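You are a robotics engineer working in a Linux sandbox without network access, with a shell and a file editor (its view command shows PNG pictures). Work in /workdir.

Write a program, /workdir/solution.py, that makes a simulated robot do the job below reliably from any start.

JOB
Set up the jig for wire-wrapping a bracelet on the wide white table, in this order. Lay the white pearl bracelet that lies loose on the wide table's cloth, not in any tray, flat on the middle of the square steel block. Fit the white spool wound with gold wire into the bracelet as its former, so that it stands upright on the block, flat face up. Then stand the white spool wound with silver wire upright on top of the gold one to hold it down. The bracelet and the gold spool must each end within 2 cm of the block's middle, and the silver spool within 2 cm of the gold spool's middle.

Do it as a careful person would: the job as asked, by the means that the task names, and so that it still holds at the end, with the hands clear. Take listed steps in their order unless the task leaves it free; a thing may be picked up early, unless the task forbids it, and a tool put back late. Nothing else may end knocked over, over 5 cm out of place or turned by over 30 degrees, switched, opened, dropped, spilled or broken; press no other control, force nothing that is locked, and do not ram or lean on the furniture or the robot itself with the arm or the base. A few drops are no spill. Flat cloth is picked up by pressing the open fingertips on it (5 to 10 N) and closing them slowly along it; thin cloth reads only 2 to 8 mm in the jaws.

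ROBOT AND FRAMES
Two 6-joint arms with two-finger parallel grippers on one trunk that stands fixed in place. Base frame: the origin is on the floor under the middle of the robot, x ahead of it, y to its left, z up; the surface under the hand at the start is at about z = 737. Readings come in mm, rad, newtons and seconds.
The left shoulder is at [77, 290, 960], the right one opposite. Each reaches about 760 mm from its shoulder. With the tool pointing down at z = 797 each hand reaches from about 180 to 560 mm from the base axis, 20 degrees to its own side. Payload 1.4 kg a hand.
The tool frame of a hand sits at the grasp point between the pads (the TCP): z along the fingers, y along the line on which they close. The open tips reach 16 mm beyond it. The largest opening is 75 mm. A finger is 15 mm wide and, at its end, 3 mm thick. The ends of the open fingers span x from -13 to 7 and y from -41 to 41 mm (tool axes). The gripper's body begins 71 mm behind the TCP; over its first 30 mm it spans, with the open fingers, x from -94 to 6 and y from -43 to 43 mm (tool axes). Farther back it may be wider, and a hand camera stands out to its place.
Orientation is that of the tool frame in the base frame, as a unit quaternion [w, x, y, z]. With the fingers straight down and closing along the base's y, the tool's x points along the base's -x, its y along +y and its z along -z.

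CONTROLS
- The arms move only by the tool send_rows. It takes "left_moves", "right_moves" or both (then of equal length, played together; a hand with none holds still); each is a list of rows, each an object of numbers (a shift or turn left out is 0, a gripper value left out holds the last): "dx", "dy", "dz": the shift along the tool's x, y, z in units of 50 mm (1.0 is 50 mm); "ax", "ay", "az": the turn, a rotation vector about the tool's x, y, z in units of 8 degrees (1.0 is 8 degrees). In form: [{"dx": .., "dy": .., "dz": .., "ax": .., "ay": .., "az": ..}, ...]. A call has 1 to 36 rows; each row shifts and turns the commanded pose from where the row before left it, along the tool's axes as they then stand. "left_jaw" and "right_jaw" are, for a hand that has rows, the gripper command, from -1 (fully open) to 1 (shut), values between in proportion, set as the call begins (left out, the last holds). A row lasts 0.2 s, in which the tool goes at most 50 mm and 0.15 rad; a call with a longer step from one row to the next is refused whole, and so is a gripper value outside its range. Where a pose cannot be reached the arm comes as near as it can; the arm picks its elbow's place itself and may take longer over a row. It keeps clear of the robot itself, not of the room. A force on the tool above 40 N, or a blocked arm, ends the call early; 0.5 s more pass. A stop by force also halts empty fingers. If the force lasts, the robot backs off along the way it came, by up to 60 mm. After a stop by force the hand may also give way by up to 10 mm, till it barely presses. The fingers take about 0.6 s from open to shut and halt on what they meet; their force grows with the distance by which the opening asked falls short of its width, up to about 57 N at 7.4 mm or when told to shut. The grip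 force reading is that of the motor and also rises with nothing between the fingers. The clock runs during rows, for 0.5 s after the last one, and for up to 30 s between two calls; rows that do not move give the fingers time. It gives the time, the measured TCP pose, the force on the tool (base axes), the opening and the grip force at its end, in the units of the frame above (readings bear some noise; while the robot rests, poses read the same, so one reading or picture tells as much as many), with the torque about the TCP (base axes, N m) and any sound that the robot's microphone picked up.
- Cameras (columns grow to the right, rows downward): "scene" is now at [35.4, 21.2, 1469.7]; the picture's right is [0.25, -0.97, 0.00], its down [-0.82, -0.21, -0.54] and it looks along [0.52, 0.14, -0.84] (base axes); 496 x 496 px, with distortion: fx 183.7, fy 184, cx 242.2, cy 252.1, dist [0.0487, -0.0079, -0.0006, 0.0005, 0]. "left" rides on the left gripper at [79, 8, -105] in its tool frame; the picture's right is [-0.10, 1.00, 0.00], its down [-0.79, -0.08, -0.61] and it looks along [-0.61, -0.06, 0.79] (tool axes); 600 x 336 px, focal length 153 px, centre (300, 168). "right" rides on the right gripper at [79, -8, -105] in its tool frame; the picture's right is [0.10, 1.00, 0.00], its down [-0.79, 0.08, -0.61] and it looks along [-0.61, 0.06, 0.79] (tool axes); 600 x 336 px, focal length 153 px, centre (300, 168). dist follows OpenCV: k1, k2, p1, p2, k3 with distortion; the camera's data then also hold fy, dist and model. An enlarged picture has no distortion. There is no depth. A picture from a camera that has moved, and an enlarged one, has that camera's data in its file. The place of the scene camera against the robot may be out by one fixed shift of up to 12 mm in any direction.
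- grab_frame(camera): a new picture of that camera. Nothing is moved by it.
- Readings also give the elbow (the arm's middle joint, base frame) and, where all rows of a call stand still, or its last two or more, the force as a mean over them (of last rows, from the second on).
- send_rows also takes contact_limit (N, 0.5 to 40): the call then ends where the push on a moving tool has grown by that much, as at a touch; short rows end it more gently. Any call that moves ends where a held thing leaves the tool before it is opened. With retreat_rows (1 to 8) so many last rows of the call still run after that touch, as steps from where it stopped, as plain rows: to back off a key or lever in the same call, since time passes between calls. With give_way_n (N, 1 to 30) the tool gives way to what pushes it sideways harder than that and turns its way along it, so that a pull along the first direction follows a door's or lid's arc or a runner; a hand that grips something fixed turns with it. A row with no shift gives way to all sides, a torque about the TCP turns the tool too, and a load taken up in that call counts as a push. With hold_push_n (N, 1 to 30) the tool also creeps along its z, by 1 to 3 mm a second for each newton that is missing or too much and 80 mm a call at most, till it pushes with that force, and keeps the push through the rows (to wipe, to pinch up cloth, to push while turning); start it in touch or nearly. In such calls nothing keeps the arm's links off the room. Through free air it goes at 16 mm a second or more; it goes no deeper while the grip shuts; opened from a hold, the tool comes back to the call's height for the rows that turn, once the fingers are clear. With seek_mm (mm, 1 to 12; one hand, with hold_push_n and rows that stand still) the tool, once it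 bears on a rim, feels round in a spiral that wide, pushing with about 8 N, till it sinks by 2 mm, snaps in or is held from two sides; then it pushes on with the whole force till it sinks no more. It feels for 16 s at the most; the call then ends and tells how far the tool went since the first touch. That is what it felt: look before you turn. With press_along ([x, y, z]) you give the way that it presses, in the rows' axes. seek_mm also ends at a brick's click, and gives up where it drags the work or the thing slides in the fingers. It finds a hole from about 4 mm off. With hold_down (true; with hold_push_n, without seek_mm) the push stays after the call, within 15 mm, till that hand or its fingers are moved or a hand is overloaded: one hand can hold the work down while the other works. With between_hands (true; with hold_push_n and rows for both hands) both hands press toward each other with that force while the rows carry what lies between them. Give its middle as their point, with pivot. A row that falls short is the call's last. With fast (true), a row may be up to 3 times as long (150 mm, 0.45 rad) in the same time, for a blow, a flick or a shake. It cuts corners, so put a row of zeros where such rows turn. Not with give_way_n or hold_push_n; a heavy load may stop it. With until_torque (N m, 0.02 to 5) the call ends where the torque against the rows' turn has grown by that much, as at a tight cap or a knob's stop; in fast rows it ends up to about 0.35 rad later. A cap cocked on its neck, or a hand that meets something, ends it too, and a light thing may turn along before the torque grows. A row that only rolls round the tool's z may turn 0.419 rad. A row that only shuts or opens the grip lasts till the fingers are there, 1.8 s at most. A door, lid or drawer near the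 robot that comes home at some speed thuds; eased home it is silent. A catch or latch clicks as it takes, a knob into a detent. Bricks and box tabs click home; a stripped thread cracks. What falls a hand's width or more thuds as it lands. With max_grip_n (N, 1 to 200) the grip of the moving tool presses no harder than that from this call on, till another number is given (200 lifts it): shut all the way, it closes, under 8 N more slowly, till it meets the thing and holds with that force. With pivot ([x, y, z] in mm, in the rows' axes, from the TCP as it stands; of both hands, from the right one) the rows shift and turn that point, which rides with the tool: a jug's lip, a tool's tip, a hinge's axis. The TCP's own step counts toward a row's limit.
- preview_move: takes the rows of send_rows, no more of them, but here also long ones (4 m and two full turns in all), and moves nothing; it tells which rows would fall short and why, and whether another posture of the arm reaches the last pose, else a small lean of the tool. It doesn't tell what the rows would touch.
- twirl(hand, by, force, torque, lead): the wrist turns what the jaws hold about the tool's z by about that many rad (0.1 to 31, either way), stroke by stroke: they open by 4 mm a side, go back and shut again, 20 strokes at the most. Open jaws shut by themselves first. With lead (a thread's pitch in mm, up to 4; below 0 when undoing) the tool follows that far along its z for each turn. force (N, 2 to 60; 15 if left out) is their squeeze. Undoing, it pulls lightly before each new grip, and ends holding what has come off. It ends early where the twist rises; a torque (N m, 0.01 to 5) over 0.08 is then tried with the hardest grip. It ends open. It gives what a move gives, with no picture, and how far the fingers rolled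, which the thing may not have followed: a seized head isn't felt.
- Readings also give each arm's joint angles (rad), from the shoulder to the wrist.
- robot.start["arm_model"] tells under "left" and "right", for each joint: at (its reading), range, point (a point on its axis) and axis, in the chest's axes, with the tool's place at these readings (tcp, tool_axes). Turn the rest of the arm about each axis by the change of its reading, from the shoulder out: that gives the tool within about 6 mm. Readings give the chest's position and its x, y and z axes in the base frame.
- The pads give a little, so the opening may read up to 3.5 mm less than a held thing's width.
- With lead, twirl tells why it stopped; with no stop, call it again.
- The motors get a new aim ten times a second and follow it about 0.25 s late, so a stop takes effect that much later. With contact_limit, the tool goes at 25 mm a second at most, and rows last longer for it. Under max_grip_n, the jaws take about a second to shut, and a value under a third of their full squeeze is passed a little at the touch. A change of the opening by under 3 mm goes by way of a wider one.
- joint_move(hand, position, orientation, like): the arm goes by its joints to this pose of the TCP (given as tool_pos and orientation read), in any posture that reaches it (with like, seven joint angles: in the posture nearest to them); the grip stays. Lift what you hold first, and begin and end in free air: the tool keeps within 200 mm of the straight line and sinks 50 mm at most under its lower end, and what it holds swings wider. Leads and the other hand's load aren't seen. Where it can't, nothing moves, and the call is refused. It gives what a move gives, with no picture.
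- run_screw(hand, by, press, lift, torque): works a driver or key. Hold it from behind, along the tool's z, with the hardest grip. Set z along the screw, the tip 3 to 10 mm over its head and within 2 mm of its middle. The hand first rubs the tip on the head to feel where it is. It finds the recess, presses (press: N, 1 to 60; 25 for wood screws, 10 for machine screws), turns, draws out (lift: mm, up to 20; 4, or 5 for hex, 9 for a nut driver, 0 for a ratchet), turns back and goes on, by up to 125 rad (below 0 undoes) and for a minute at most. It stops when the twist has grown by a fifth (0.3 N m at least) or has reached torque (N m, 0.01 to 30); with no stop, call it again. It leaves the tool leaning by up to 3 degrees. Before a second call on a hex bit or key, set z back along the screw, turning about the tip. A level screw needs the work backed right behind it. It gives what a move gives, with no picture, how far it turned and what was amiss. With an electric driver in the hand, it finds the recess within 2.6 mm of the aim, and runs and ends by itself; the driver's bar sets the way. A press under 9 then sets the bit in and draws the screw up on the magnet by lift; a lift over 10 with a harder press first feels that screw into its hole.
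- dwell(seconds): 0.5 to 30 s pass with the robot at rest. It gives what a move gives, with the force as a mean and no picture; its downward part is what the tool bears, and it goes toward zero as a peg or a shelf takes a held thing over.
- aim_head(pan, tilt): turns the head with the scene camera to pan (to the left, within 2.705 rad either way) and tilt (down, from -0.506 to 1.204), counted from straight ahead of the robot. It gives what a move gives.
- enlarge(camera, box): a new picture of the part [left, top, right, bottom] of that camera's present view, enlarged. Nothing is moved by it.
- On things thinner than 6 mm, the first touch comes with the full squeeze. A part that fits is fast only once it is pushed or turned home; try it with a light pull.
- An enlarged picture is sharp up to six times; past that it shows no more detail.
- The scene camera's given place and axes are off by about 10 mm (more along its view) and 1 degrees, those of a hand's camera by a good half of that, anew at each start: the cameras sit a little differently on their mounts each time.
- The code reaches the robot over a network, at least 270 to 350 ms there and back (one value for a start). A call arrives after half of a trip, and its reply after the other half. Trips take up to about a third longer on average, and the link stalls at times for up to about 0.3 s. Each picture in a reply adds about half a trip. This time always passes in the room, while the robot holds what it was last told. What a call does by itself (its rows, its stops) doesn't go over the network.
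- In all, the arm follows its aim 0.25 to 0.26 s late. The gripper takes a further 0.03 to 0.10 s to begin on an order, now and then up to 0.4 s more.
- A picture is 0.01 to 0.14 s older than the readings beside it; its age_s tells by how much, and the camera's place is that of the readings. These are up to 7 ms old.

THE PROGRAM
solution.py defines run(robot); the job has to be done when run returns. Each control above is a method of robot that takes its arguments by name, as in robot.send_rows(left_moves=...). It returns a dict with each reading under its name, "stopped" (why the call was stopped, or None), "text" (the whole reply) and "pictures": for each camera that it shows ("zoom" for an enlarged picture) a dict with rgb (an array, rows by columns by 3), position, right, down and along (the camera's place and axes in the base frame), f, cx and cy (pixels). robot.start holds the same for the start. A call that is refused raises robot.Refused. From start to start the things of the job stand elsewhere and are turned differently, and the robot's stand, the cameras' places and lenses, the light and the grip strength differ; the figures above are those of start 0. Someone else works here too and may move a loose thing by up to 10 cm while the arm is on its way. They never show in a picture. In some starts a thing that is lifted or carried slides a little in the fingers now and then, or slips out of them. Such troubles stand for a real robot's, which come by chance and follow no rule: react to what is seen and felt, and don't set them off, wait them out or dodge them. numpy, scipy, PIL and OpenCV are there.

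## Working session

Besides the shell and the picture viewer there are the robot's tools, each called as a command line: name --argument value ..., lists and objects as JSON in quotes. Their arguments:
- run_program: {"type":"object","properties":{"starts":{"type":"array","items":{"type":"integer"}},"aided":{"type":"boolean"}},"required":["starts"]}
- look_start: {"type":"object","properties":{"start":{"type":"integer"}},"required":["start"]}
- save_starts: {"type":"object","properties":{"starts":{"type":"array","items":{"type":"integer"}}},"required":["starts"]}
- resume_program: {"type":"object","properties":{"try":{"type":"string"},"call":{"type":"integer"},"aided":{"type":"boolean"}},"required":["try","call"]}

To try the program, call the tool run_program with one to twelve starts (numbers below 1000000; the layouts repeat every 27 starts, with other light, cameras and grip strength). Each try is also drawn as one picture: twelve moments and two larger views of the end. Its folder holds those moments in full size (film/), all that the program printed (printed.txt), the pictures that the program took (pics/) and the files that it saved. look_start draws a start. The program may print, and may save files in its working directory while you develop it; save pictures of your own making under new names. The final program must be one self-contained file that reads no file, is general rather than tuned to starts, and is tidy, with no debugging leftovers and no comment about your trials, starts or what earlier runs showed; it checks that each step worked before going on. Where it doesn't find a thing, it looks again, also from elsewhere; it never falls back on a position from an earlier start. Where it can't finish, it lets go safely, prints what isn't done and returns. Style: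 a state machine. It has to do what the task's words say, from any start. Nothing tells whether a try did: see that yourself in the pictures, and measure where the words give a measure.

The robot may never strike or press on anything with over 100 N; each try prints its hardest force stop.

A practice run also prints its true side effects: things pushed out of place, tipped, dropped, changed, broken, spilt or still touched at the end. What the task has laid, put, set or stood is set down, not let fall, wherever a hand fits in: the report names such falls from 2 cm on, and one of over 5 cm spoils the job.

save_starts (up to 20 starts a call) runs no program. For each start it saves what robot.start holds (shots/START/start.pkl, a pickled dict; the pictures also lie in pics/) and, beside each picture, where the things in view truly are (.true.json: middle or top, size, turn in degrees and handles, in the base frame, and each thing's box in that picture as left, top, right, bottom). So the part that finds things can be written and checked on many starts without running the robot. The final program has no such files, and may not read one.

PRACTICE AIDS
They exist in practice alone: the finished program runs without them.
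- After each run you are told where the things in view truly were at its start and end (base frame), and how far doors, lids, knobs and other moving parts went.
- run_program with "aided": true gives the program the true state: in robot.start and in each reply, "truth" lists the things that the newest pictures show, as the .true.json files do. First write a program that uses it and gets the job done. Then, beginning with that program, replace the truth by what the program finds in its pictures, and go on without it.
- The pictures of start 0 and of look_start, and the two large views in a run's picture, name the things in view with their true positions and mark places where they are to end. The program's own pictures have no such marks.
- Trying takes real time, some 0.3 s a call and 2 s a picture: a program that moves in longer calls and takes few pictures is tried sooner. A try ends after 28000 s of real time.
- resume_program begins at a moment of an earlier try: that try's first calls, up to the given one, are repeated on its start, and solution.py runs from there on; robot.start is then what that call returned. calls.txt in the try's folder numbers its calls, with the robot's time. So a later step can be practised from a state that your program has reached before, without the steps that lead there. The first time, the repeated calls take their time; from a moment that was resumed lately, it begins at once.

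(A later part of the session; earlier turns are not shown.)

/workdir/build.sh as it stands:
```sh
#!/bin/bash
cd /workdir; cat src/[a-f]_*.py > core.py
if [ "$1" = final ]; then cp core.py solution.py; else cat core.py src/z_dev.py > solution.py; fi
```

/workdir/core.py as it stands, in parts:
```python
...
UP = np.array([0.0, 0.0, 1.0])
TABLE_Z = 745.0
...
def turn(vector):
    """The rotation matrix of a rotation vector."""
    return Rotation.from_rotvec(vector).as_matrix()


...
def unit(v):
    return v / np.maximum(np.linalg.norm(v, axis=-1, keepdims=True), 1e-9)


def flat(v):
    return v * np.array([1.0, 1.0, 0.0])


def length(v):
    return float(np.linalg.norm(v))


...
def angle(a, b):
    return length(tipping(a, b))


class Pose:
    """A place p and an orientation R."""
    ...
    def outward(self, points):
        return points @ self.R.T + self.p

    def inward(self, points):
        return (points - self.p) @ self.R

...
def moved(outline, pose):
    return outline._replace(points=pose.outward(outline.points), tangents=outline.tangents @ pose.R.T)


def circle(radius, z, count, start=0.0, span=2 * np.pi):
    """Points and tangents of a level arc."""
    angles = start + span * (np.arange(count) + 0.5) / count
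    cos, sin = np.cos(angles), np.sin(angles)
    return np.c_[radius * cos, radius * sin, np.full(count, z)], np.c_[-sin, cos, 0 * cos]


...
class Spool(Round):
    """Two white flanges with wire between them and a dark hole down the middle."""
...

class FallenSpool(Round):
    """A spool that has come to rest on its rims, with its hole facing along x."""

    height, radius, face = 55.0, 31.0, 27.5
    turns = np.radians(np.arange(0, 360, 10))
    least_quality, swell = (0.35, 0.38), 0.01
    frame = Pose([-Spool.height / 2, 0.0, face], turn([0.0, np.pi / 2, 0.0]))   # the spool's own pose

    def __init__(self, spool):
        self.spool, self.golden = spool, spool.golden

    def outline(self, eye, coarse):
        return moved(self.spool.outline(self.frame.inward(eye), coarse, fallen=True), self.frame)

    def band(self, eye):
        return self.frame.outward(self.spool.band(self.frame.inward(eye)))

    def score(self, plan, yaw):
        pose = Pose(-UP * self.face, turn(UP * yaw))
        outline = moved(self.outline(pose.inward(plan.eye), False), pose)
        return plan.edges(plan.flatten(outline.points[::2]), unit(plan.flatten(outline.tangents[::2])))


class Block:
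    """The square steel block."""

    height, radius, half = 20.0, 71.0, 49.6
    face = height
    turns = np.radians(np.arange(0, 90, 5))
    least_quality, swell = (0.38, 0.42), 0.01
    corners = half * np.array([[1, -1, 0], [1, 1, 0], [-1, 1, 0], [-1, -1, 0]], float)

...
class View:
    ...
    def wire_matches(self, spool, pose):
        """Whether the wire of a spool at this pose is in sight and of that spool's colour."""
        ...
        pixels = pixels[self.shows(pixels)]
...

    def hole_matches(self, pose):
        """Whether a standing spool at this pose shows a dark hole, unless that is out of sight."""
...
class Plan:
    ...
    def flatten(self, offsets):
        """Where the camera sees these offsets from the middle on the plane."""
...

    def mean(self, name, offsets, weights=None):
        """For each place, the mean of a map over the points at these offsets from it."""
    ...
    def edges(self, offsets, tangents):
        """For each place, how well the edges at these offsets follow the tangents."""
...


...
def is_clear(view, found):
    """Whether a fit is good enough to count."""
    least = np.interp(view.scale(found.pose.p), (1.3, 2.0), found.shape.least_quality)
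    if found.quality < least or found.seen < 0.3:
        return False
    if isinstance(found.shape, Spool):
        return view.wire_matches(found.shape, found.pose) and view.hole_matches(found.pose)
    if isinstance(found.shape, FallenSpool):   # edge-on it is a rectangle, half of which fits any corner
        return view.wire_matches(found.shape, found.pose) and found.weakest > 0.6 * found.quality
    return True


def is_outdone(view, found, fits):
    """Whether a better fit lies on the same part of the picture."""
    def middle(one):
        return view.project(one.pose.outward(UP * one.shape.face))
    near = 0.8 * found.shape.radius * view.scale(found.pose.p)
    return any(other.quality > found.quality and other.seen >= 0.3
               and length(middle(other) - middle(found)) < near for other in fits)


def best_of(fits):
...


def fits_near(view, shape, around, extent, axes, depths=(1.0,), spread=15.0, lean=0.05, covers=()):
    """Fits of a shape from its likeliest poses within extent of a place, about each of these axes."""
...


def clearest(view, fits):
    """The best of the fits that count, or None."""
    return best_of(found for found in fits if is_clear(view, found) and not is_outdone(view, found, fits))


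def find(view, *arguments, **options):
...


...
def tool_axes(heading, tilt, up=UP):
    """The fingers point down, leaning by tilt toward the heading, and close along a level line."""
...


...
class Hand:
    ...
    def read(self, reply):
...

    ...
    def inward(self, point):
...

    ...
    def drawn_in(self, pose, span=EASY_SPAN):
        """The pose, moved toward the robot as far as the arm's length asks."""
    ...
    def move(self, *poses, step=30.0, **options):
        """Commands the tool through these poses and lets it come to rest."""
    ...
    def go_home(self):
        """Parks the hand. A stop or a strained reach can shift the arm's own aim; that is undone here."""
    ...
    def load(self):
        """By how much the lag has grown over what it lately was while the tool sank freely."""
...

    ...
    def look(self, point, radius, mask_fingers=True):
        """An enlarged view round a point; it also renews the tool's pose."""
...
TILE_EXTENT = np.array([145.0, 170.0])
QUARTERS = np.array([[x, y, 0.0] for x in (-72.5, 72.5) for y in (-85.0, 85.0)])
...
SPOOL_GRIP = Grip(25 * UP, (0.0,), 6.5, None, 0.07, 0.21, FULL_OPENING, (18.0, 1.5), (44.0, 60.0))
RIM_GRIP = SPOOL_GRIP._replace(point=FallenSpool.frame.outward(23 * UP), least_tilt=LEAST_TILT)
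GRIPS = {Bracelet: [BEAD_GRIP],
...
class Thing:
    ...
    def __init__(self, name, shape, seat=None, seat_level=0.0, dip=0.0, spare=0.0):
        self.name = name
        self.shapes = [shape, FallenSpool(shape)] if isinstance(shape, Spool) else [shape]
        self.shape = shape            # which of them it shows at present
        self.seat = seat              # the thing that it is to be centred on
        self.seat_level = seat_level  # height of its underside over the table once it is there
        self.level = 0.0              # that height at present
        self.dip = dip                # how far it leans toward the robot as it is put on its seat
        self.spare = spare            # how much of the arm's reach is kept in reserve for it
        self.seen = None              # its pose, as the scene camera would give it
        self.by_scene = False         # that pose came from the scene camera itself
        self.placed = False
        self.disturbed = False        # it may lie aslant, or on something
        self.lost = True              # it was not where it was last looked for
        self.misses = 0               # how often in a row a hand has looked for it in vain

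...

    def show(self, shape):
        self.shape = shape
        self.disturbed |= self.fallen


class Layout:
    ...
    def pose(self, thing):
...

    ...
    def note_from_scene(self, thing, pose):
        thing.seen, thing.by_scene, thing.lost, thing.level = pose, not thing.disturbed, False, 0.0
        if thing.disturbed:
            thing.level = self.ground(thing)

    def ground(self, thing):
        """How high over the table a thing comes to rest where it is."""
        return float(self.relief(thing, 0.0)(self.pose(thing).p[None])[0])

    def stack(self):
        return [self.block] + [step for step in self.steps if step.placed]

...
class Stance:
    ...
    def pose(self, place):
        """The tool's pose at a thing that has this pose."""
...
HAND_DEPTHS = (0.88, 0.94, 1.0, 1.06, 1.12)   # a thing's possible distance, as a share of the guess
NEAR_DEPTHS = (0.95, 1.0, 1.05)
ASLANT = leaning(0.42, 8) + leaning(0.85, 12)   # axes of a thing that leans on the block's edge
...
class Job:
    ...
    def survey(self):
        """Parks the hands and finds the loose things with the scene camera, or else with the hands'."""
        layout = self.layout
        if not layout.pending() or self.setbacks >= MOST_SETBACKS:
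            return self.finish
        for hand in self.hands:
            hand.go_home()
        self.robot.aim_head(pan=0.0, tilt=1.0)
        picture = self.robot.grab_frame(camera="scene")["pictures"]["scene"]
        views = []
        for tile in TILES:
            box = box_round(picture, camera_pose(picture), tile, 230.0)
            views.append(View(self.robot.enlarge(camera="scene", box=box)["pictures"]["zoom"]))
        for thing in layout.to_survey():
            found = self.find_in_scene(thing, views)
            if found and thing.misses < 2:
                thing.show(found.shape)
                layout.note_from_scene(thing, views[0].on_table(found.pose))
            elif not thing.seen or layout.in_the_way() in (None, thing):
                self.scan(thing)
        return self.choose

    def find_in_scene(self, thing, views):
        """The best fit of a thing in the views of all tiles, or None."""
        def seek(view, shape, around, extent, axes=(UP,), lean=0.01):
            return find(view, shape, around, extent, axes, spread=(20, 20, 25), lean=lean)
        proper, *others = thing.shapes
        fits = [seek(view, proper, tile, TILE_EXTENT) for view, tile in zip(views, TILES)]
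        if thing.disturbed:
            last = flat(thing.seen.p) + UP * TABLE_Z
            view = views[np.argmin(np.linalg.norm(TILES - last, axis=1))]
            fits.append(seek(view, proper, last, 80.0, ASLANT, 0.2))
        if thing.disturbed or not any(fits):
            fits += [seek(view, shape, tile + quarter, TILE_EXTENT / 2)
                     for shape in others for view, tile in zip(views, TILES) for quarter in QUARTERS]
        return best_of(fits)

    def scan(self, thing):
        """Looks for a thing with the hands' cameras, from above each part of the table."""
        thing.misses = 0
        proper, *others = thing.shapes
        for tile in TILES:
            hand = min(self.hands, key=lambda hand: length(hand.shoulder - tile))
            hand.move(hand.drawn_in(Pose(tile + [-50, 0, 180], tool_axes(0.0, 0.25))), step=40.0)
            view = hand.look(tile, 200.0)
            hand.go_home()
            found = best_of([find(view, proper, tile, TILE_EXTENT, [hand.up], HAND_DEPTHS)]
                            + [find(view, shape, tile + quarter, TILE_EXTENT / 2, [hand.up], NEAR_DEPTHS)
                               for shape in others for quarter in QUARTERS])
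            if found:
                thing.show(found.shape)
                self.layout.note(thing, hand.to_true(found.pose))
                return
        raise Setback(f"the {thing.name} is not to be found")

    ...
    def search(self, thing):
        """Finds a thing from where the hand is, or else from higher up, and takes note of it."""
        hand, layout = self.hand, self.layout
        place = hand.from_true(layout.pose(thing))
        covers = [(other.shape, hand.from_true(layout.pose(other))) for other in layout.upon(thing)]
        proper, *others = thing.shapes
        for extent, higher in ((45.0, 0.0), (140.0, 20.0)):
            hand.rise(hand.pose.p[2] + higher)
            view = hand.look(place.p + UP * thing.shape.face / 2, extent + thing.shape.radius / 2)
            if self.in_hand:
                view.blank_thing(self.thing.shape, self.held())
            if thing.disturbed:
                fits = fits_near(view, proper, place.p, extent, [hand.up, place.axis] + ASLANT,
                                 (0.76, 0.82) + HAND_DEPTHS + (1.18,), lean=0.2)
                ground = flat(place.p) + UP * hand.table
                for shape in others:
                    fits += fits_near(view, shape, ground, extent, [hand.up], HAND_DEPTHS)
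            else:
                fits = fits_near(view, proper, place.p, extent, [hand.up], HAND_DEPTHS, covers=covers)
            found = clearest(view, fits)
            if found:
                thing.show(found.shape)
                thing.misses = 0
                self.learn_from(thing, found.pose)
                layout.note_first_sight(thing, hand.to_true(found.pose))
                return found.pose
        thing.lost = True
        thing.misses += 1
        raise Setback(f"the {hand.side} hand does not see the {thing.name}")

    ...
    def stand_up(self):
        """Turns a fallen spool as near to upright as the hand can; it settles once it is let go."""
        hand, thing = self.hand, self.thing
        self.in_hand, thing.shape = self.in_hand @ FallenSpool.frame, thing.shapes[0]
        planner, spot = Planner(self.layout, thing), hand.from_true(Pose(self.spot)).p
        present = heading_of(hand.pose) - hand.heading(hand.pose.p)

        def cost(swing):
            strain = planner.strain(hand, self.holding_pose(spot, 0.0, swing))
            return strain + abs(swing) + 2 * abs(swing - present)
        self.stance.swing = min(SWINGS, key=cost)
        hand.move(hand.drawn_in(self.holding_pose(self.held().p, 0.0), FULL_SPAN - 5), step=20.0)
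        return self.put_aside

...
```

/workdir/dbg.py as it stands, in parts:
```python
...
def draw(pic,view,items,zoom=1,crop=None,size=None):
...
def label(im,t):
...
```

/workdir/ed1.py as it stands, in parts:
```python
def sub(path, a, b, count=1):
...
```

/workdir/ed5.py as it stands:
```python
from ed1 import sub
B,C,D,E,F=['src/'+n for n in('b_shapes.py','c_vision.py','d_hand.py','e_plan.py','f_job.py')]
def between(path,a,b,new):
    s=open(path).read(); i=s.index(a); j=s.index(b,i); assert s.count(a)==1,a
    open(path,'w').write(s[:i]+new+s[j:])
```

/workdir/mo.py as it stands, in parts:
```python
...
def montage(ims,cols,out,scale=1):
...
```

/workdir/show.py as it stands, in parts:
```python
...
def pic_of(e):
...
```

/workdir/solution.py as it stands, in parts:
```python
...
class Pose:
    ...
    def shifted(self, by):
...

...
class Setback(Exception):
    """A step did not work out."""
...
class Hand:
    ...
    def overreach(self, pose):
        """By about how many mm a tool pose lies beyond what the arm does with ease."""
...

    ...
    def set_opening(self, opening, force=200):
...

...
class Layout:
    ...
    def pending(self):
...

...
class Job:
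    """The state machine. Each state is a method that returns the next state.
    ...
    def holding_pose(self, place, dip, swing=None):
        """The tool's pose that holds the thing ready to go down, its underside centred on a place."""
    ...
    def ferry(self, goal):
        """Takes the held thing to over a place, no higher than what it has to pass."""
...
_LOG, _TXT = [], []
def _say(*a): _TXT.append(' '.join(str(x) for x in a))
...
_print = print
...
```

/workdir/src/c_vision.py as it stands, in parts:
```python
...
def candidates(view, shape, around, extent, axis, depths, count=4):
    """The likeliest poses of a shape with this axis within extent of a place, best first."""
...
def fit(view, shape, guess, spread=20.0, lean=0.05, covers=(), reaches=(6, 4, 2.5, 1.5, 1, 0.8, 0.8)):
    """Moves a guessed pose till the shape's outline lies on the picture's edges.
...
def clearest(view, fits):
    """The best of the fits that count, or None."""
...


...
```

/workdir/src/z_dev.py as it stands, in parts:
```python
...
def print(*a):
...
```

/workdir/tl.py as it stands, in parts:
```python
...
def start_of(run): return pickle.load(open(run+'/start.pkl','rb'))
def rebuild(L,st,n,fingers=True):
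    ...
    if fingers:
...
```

View /workdir/v/m.png

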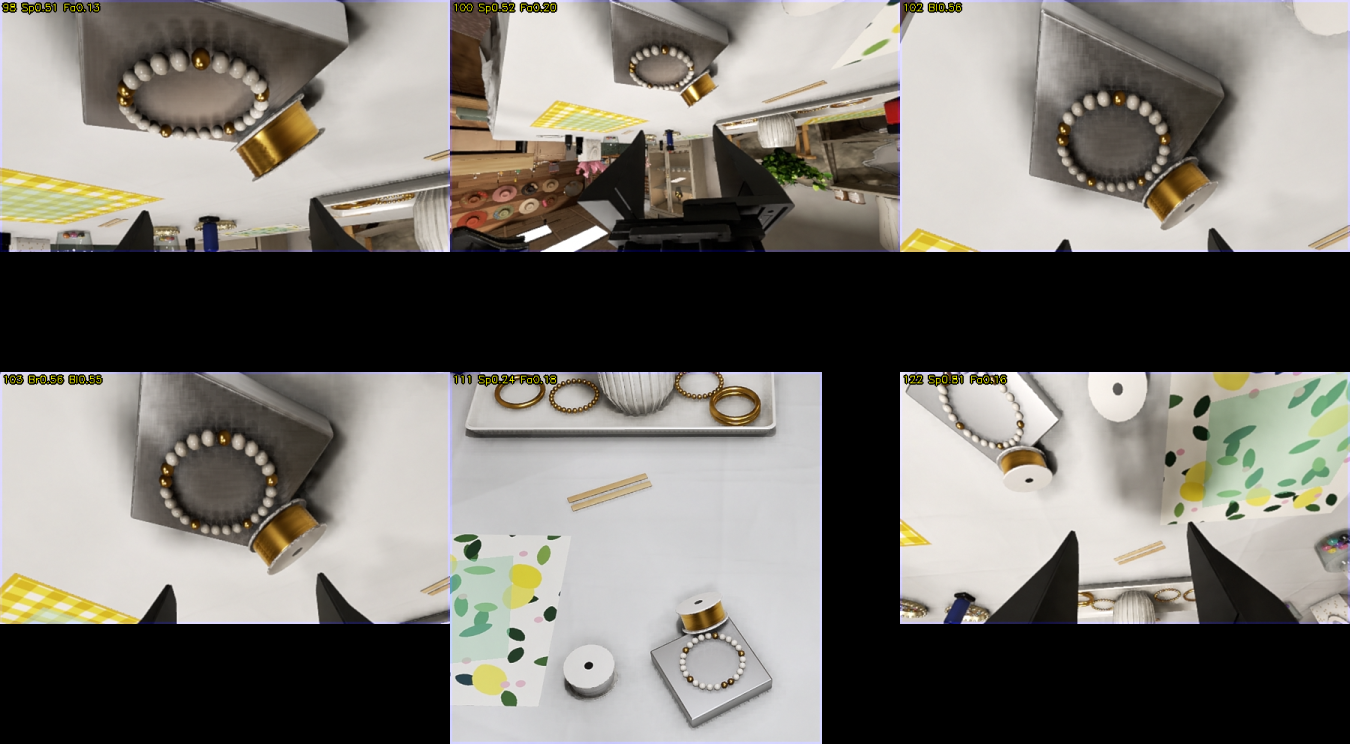

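```bash
cd /workdir && cat > t_lean.py <<'EOF'
from tl import *
import sys
class Tip(FallenSpool):
    turns=np.radians(np.arange(0,360,15))
    def __init__(s,spool,tilt):
        s.spool,s.golden=spool,spool.golden
        R=turn([0,tilt,0]); s.frame=Pose(UP*s.face-R@(UP*13),R)
    def outline(s,eye,coarse): return moved(s.spool.outline(s.frame.inward(eye),coarse),s.frame)
run='runs/027_start39'; L=load(run); st=start_of(run); sp=Spool(True); ims=[]
for n,around,ext,deps in ((98,[480,25,747],45,HAND_DEPTHS),(100,[480,25,747],140,HAND_DEPTHS),(102,[480,25,747],140,HAND_DEPTHS),(103,[480,25,747],140,HAND_DEPTHS),(111,[470,40,745],110,(1.0,)),(122,[552,55,745],85,NEAR_DEPTHS)):
    v,T=rebuild(L,st,n); t=time.time(); fs=[]
    for tilt in (0.45,0.8,1.15):
        W=Tip(sp,tilt)
        fs+=[fit(v,sp,g@W.frame,15.,0.2) for g in candidates(v,W,np.array(around,float),ext,UP,deps)]
    fs.sort(key=lambda f:-f.quality); b=clearest(v,fs)
    print(n,round(time.time()-t,1),[(f'{f.quality:.2f}/{f.weakest:.2f}/{f.seen:.1f}',f.pose.outward(UP*13).round().tolist(),round(np.degrees(angle(f.pose.axis,UP)))) for f in fs[:3]],b and round(b.quality,2))
    ims.append(label(draw(pic_of(L[n-1]),v,[(sp,fs[0].pose)],crop=(fs[0].pose.p+UP*10,60),size=300),str(n)))
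montage(ims,6,'v/m.png',1.0)
EOF
python t_lean.py
```

```text
98 0.7 [('0.18/0.08/1.0', [471.0, 15.0, 775.0], 48), ('0.14/0.08/1.0', [486.0, 12.0, 777.0], 20), ('0.14/0.05/1.0', [478.0, 22.0, 785.0], 29)] None
100 1.3 [('0.21/0.06/1.0', [605.0, -18.0, 768.0], 61), ('0.20/0.15/1.0', [604.0, -23.0, 760.0], 64), ('0.17/0.09/1.0', [583.0, -16.0, 770.0], 59)] 0.21
102 1.3 [('0.19/0.14/1.0', [479.0, 7.0, 758.0], 43), ('0.19/0.06/1.0', [558.0, 21.0, 758.0], 44), ('0.17/0.01/1.0', [507.0, 50.0, 792.0], 56)] None
103 1.3 [('0.21/0.12/1.0', [481.0, 55.0, 785.0], 32), ('0.16/0.05/1.0', [520.0, 51.0, 769.0], 61), ('0.15/0.10/1.0', [553.0, 17.0, 760.0], 43)] None
111 0.3 [('0.51/0.42/1.0', [530.0, 53.0, 763.0], 37), ('0.21/0.18/1.0', [454.0, 38.0, 781.0], 47), ('0.18/0.09/1.0', [515.0, 48.0, 766.0], 67)] 0.51
122 0.6 [('0.41/0.33/1.0', [549.0, 24.0, 771.0], 35), ('0.41/0.32/1.0', [550.0, 24.0, 770.0], 35), ('0.41/0.33/1.0', [549.0, 24.0, 771.0], 35)] 0.41
```

View /workdir/v/m.png

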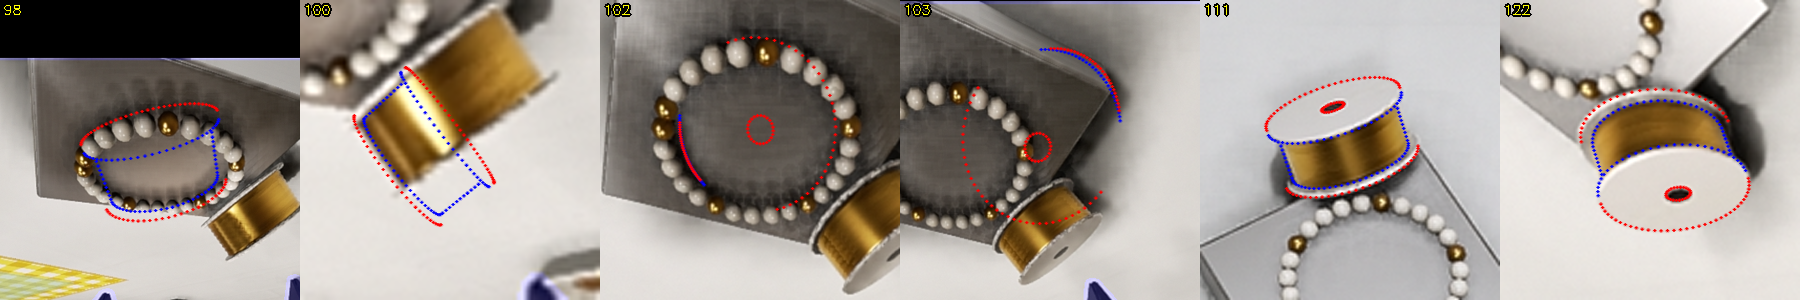

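```bash
cd /workdir && cat > e1.py <<'EOF'
from ed5 import *
between(B,'class FallenSpool(Round):','class Block:','''class TippedSpool(Round):
    """A spool that is tipped toward x by an angle."""

    height, radius, face = 55.0, 31.0, 27.5
    turns = np.radians(np.arange(0, 360, 10))

    def __init__(self, spool, tilt):
        self.spool, self.golden = spool, spool.golden
        R = turn([0.0, tilt, 0.0])
        self.frame = Pose(UP * self.face - R[:, 2] * spool.height / 2, R)   # the spool's own pose

    def outline(self, eye, coarse):
        fallen = isinstance(self, FallenSpool)
        return moved(self.spool.outline(self.frame.inward(eye), coarse, fallen), self.frame)

    def band(self, eye):
        return self.frame.outward(self.spool.band(self.frame.inward(eye)))

    def score(self, plan, yaw):
        pose = Pose(-UP * self.face, turn(UP * yaw))
        eye = pose.inward(plan.eye)
        outline = moved(self.outline(eye, False), pose)
        score = plan.edges(plan.flatten(outline.points[::2]), unit(plan.flatten(outline.tangents[::2])))
        band = pose.outward(self.band(eye)[::3])
        if self.golden and len(band):
            score *= 0.3 + plan.mean("colour", plan.flatten(band))
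        return score


class FallenSpool(TippedSpool):
    """A spool that has come to rest on its rims."""

    least_quality, swell = (0.35, 0.38), 0.01

    def __init__(self, spool):
        super().__init__(spool, np.pi / 2)


''')
between(C,'''    if isinstance(found.shape, Spool):
        return view.wire''','def is_outdone','''    if isinstance(found.shape, Spool) and not view.hole_matches(found.pose):
        return False
    return not isinstance(found.shape, (Spool, FallenSpool)) or view.wire_matches(found.shape, found.pose)


''')
sub(C,'''def clearest(view, fits):''','''def tumbled_fits(view, spool, around, extent, up, depths=(1.0,), spread=15.0):
    """Fits of a spool that leans on something or lies on its rims, found by its outline alone.

    Edge-on that is a rectangle, half of which fits any corner, so edges are asked for all round.
    """
    if not isinstance(spool, Spool):
        return []
    fits = fits_near(view, FallenSpool(spool), around, extent, [up], depths, spread)
    for shape in (TippedSpool(spool, tilt) for tilt in (0.45, 0.8, 1.15)):
        fits += [fit(view, spool, guess @ shape.frame, spread, 0.2)
                 for guess in candidates(view, shape, around, extent, up, depths)]
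    return [found for found in fits if found.quality > 0.33 and found.weakest > 0.6 * found.quality]


def clearest(view, fits):''')
sub(E,'''point=FallenSpool.frame.outward(23 * UP)''','''point=np.array([10.0, 0.0, FallenSpool.face])''')
sub(E,'''        self.shapes = [shape, FallenSpool(shape)] if isinstance(shape, Spool) else [shape]
        self.shape = shape            # which of them it shows at present
''','''        self.proper = shape           # its shape when it lies as it should
        self.shape = shape            # the shape that it shows at present
''')
sub(E,'''    def show(self, shape):
        self.shape = shape
        self.disturbed |= self.fallen
''','''    def show(self, found):
        """Takes note of how it lies in a fit."""
        self.shape = found.shape
        self.disturbed |= self.fallen or angle(found.pose.axis, UP) > 0.25
''')
between(F,'''        def seek(view, shape''','''    def scan(self''','''        shape, spread = thing.proper, (20.0, 20.0, 25.0)
        fits = [find(view, shape, tile, TILE_EXTENT, [UP], spread=spread, lean=0.01)
                for view, tile in zip(views, TILES)]
        if thing.disturbed:
            last = flat(thing.seen.p) + UP * TABLE_Z
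            view = views[np.argmin(np.linalg.norm(TILES - last, axis=1))]
            fits.append(find(view, shape, last, 120.0, ASLANT, spread=spread, lean=0.2))
        if thing.disturbed or not any(fits):
            fits += [clearest(view, tumbled_fits(view, shape, tile + part, TILE_EXTENT / 2, UP, spread=spread))
                     for view, tile in zip(views, TILES) for part in QUARTERS]
        return best_of(fits)

''')
between(F,'''        proper, *others = thing.shapes
        for tile in TILES''','''            if found:
                thing.show(found.shape)
                self.layout.note''','''        for tile in TILES:
            hand = min(self.hands, key=lambda hand: length(hand.shoulder - tile))
            hand.move(hand.drawn_in(Pose(tile + [-50, 0, 180], tool_axes(0.0, 0.25))), step=40.0)
            view = hand.look(tile, 200.0)
            hand.go_home()
            fits = fits_near(view, thing.proper, tile, TILE_EXTENT, [hand.up], HAND_DEPTHS)
            for part in QUARTERS:
                fits += tumbled_fits(view, thing.proper, tile + part, TILE_EXTENT / 2, hand.up, NEAR_DEPTHS)
            found = clearest(view, fits)
''')
s=open(F).read().replace('thing.show(found.shape)','thing.show(found)'); open(F,'w').write(s)
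sub(F,'''        proper, *others = thing.shapes
        for extent, higher''','''        for extent, higher''')
between(F,'''            if thing.disturbed:
                fits = fits_near(view, proper''','''            found = clearest(view, fits)
            if found:
                thing.show(found)
                thing.misses''','''            if thing.disturbed:
                fits = fits_near(view, thing.proper, place.p, extent, [hand.up, place.axis] + ASLANT,
                                 (0.76, 0.82) + HAND_DEPTHS + (1.18,), lean=0.2)
                ground = flat(place.p) + UP * hand.table
                for part in [np.zeros(3)] if extent < 50 else 60 * circle(1.0, 0.0, 6)[0]:
                    fits += tumbled_fits(view, thing.proper, ground + part, 45.0, hand.up, HAND_DEPTHS)
            else:
                fits = fits_near(view, thing.proper, place.p, extent, [hand.up], HAND_DEPTHS, covers=covers)
''')
sub(F,'''self.in_hand @ FallenSpool.frame, thing.shapes[0]''','''self.in_hand @ thing.shape.frame, thing.proper''')
EOF
python e1.py; ./build.sh; grep -n "shapes" core.py; cat > t_lean.py <<'EOF'
from tl import *
import core
run='runs/027_start39'; L=load(run); st=start_of(run); sp=Spool(True); ims=[]
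for n,around,ext,deps in ((98,[530,25,747],45,HAND_DEPTHS),(100,[530,25,747],45,HAND_DEPTHS),(102,[530,25,747],45,HAND_DEPTHS),(103,[550,5,747],45,HAND_DEPTHS),(111,[552,55,745],85,(1.0,)),(122,[552,55,745],85,NEAR_DEPTHS)):
    v,T=rebuild(L,st,n); t=time.time()
    fs=tumbled_fits(v,sp,np.array(around,float),ext,UP,deps)
    fs.sort(key=lambda f:-f.quality); b=clearest(v,fs)
    print(n,round(time.time()-t,1),[(f'{f.quality:.2f}/{f.weakest:.2f}/{f.seen:.1f}',f.pose.outward(UP*13).round().tolist(),round(np.degrees(angle(f.pose.axis,UP)))) for f in fs[:3]],b and round(b.quality,2))
    if fs: ims.append(label(draw(pic_of(L[n-1]),v,[(fs[0].shape,fs[0].pose)],crop=(fs[0].pose.p+UP*10,60),size=300),str(n)))
montage(ims,6,'v/m.png',1.0)
EOF
python t_lean.py
```

```text
86:# ---------------------------------------------------------------- shapes
98 1.7 [('0.33/0.25/1.0', [575.0, 5.0, 773.0], 32)] 0.33
100 1.9 [('0.47/0.41/1.0', [551.0, 20.0, 779.0], 35), ('0.47/0.43/1.0', [552.0, 20.0, 779.0], 35), ('0.47/0.40/1.0', [552.0, 20.0, 779.0], 35)] 0.47
102 1.8 [('0.48/0.39/1.0', [538.0, 24.0, 778.0], 37), ('0.48/0.40/1.0', [538.0, 24.0, 778.0], 37), ('0.47/0.39/1.0', [539.0, 24.0, 778.0], 37)] 0.48
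103 1.8 [('0.46/0.34/1.0', [539.0, 25.0, 777.0], 36), ('0.46/0.37/1.0', [538.0, 24.0, 778.0], 37), ('0.46/0.38/1.0', [538.0, 24.0, 778.0], 37)] 0.46
111 0.5 [('0.51/0.42/1.0', [530.0, 53.0, 764.0], 37), ('0.51/0.42/1.0', [531.0, 53.0, 762.0], 36)] 0.51
122 1.4 [('0.41/0.33/1.0', [549.0, 24.0, 771.0], 35), ('0.41/0.33/1.0', [549.0, 24.0, 771.0], 35), ('0.41/0.33/1.0', [549.0, 24.0, 771.0], 35)] 0.41
```

View /workdir/v/m.png

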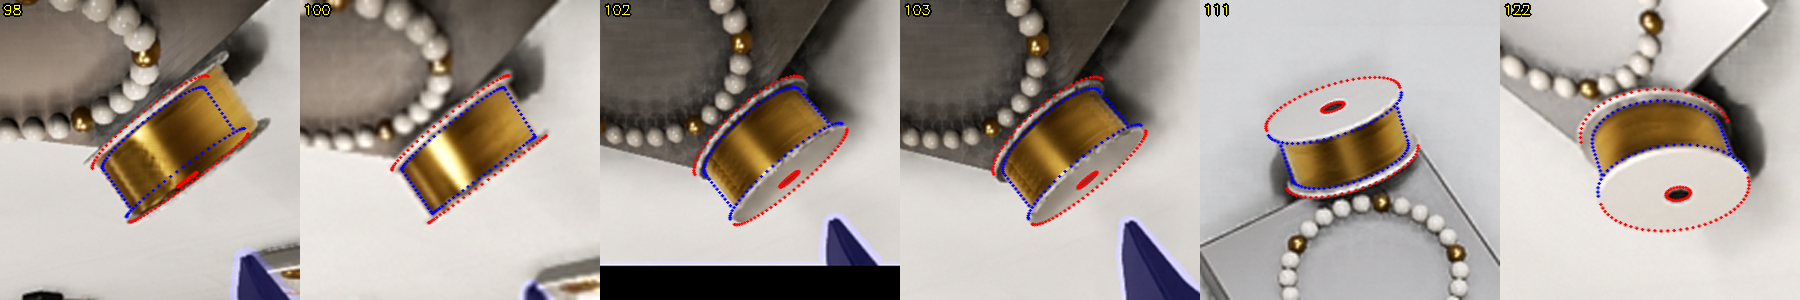

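```bash
cd /workdir && cat > probe4.py <<'EOF'


# ---- probe: drops things over the block's edge
_carry = Job.carry
def _tru(s):
    T = s.robot.grab_frame(camera='scene').get('truth') or []
    T = T['things'] if isinstance(T, dict) else T
    return ' '.join(f"{t['name'][:5]}{t['centre']}t{t['tilt']}" for t in T if t['name'] in ('pearl bracelet', 'wire spool', 'steel bench block'))
def carry(s):
    if not hasattr(s, 'rng'):
        s.rng = np.random.default_rng(int(abs(s.robot.start['left_tool_pos'][0]) * 10) + SEED); s.drops = dict(DROPS)
    name = s.thing.name[:4]
    if s.drops.get(name, 0) <= 0: return _carry(s)
    s.drops[name] -= 1
    block = s.layout.pose(s.layout.block); r = s.rng
    for _ in range(50):
        d = r.uniform(-2, 16) if name != 'silv' or r.random() < 0.5 else r.uniform(-22, -5)
        spot = block.outward(turn(UP * np.pi / 2 * r.integers(4)) @ np.array([50 + d, r.uniform(-30, 30), 0]))
        if all(length(flat(spot - s.layout.pose(t).p)) > 75 for t in s.layout.pending()[1:]) and s.hand.overreach(s.holding_pose(spot + UP * 45, 0)) < 15: break
    s.ferry(spot); s.hand.set_opening(s.stance.grip.opening + 0)
    s.hand.move(s.hand.drawn_in(s.hand.command.shifted(UP * 12 + 0.5 * flat(block.p - spot))))
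    _say('DROP', name, spot, _tru(s)); _print('DROP', name, _TXT[-1][-150:])
    raise Setback('dropped by the probe')
Job.carry = carry
EOF
./build.sh; (echo; echo "SEED=0; DROPS={'brac':1,'gold':2,'silv':1}"; cat probe4.py) >> solution.py; rm -rf bak/src_028; cp -r src bak/src_028
```

```text
(no output)
```

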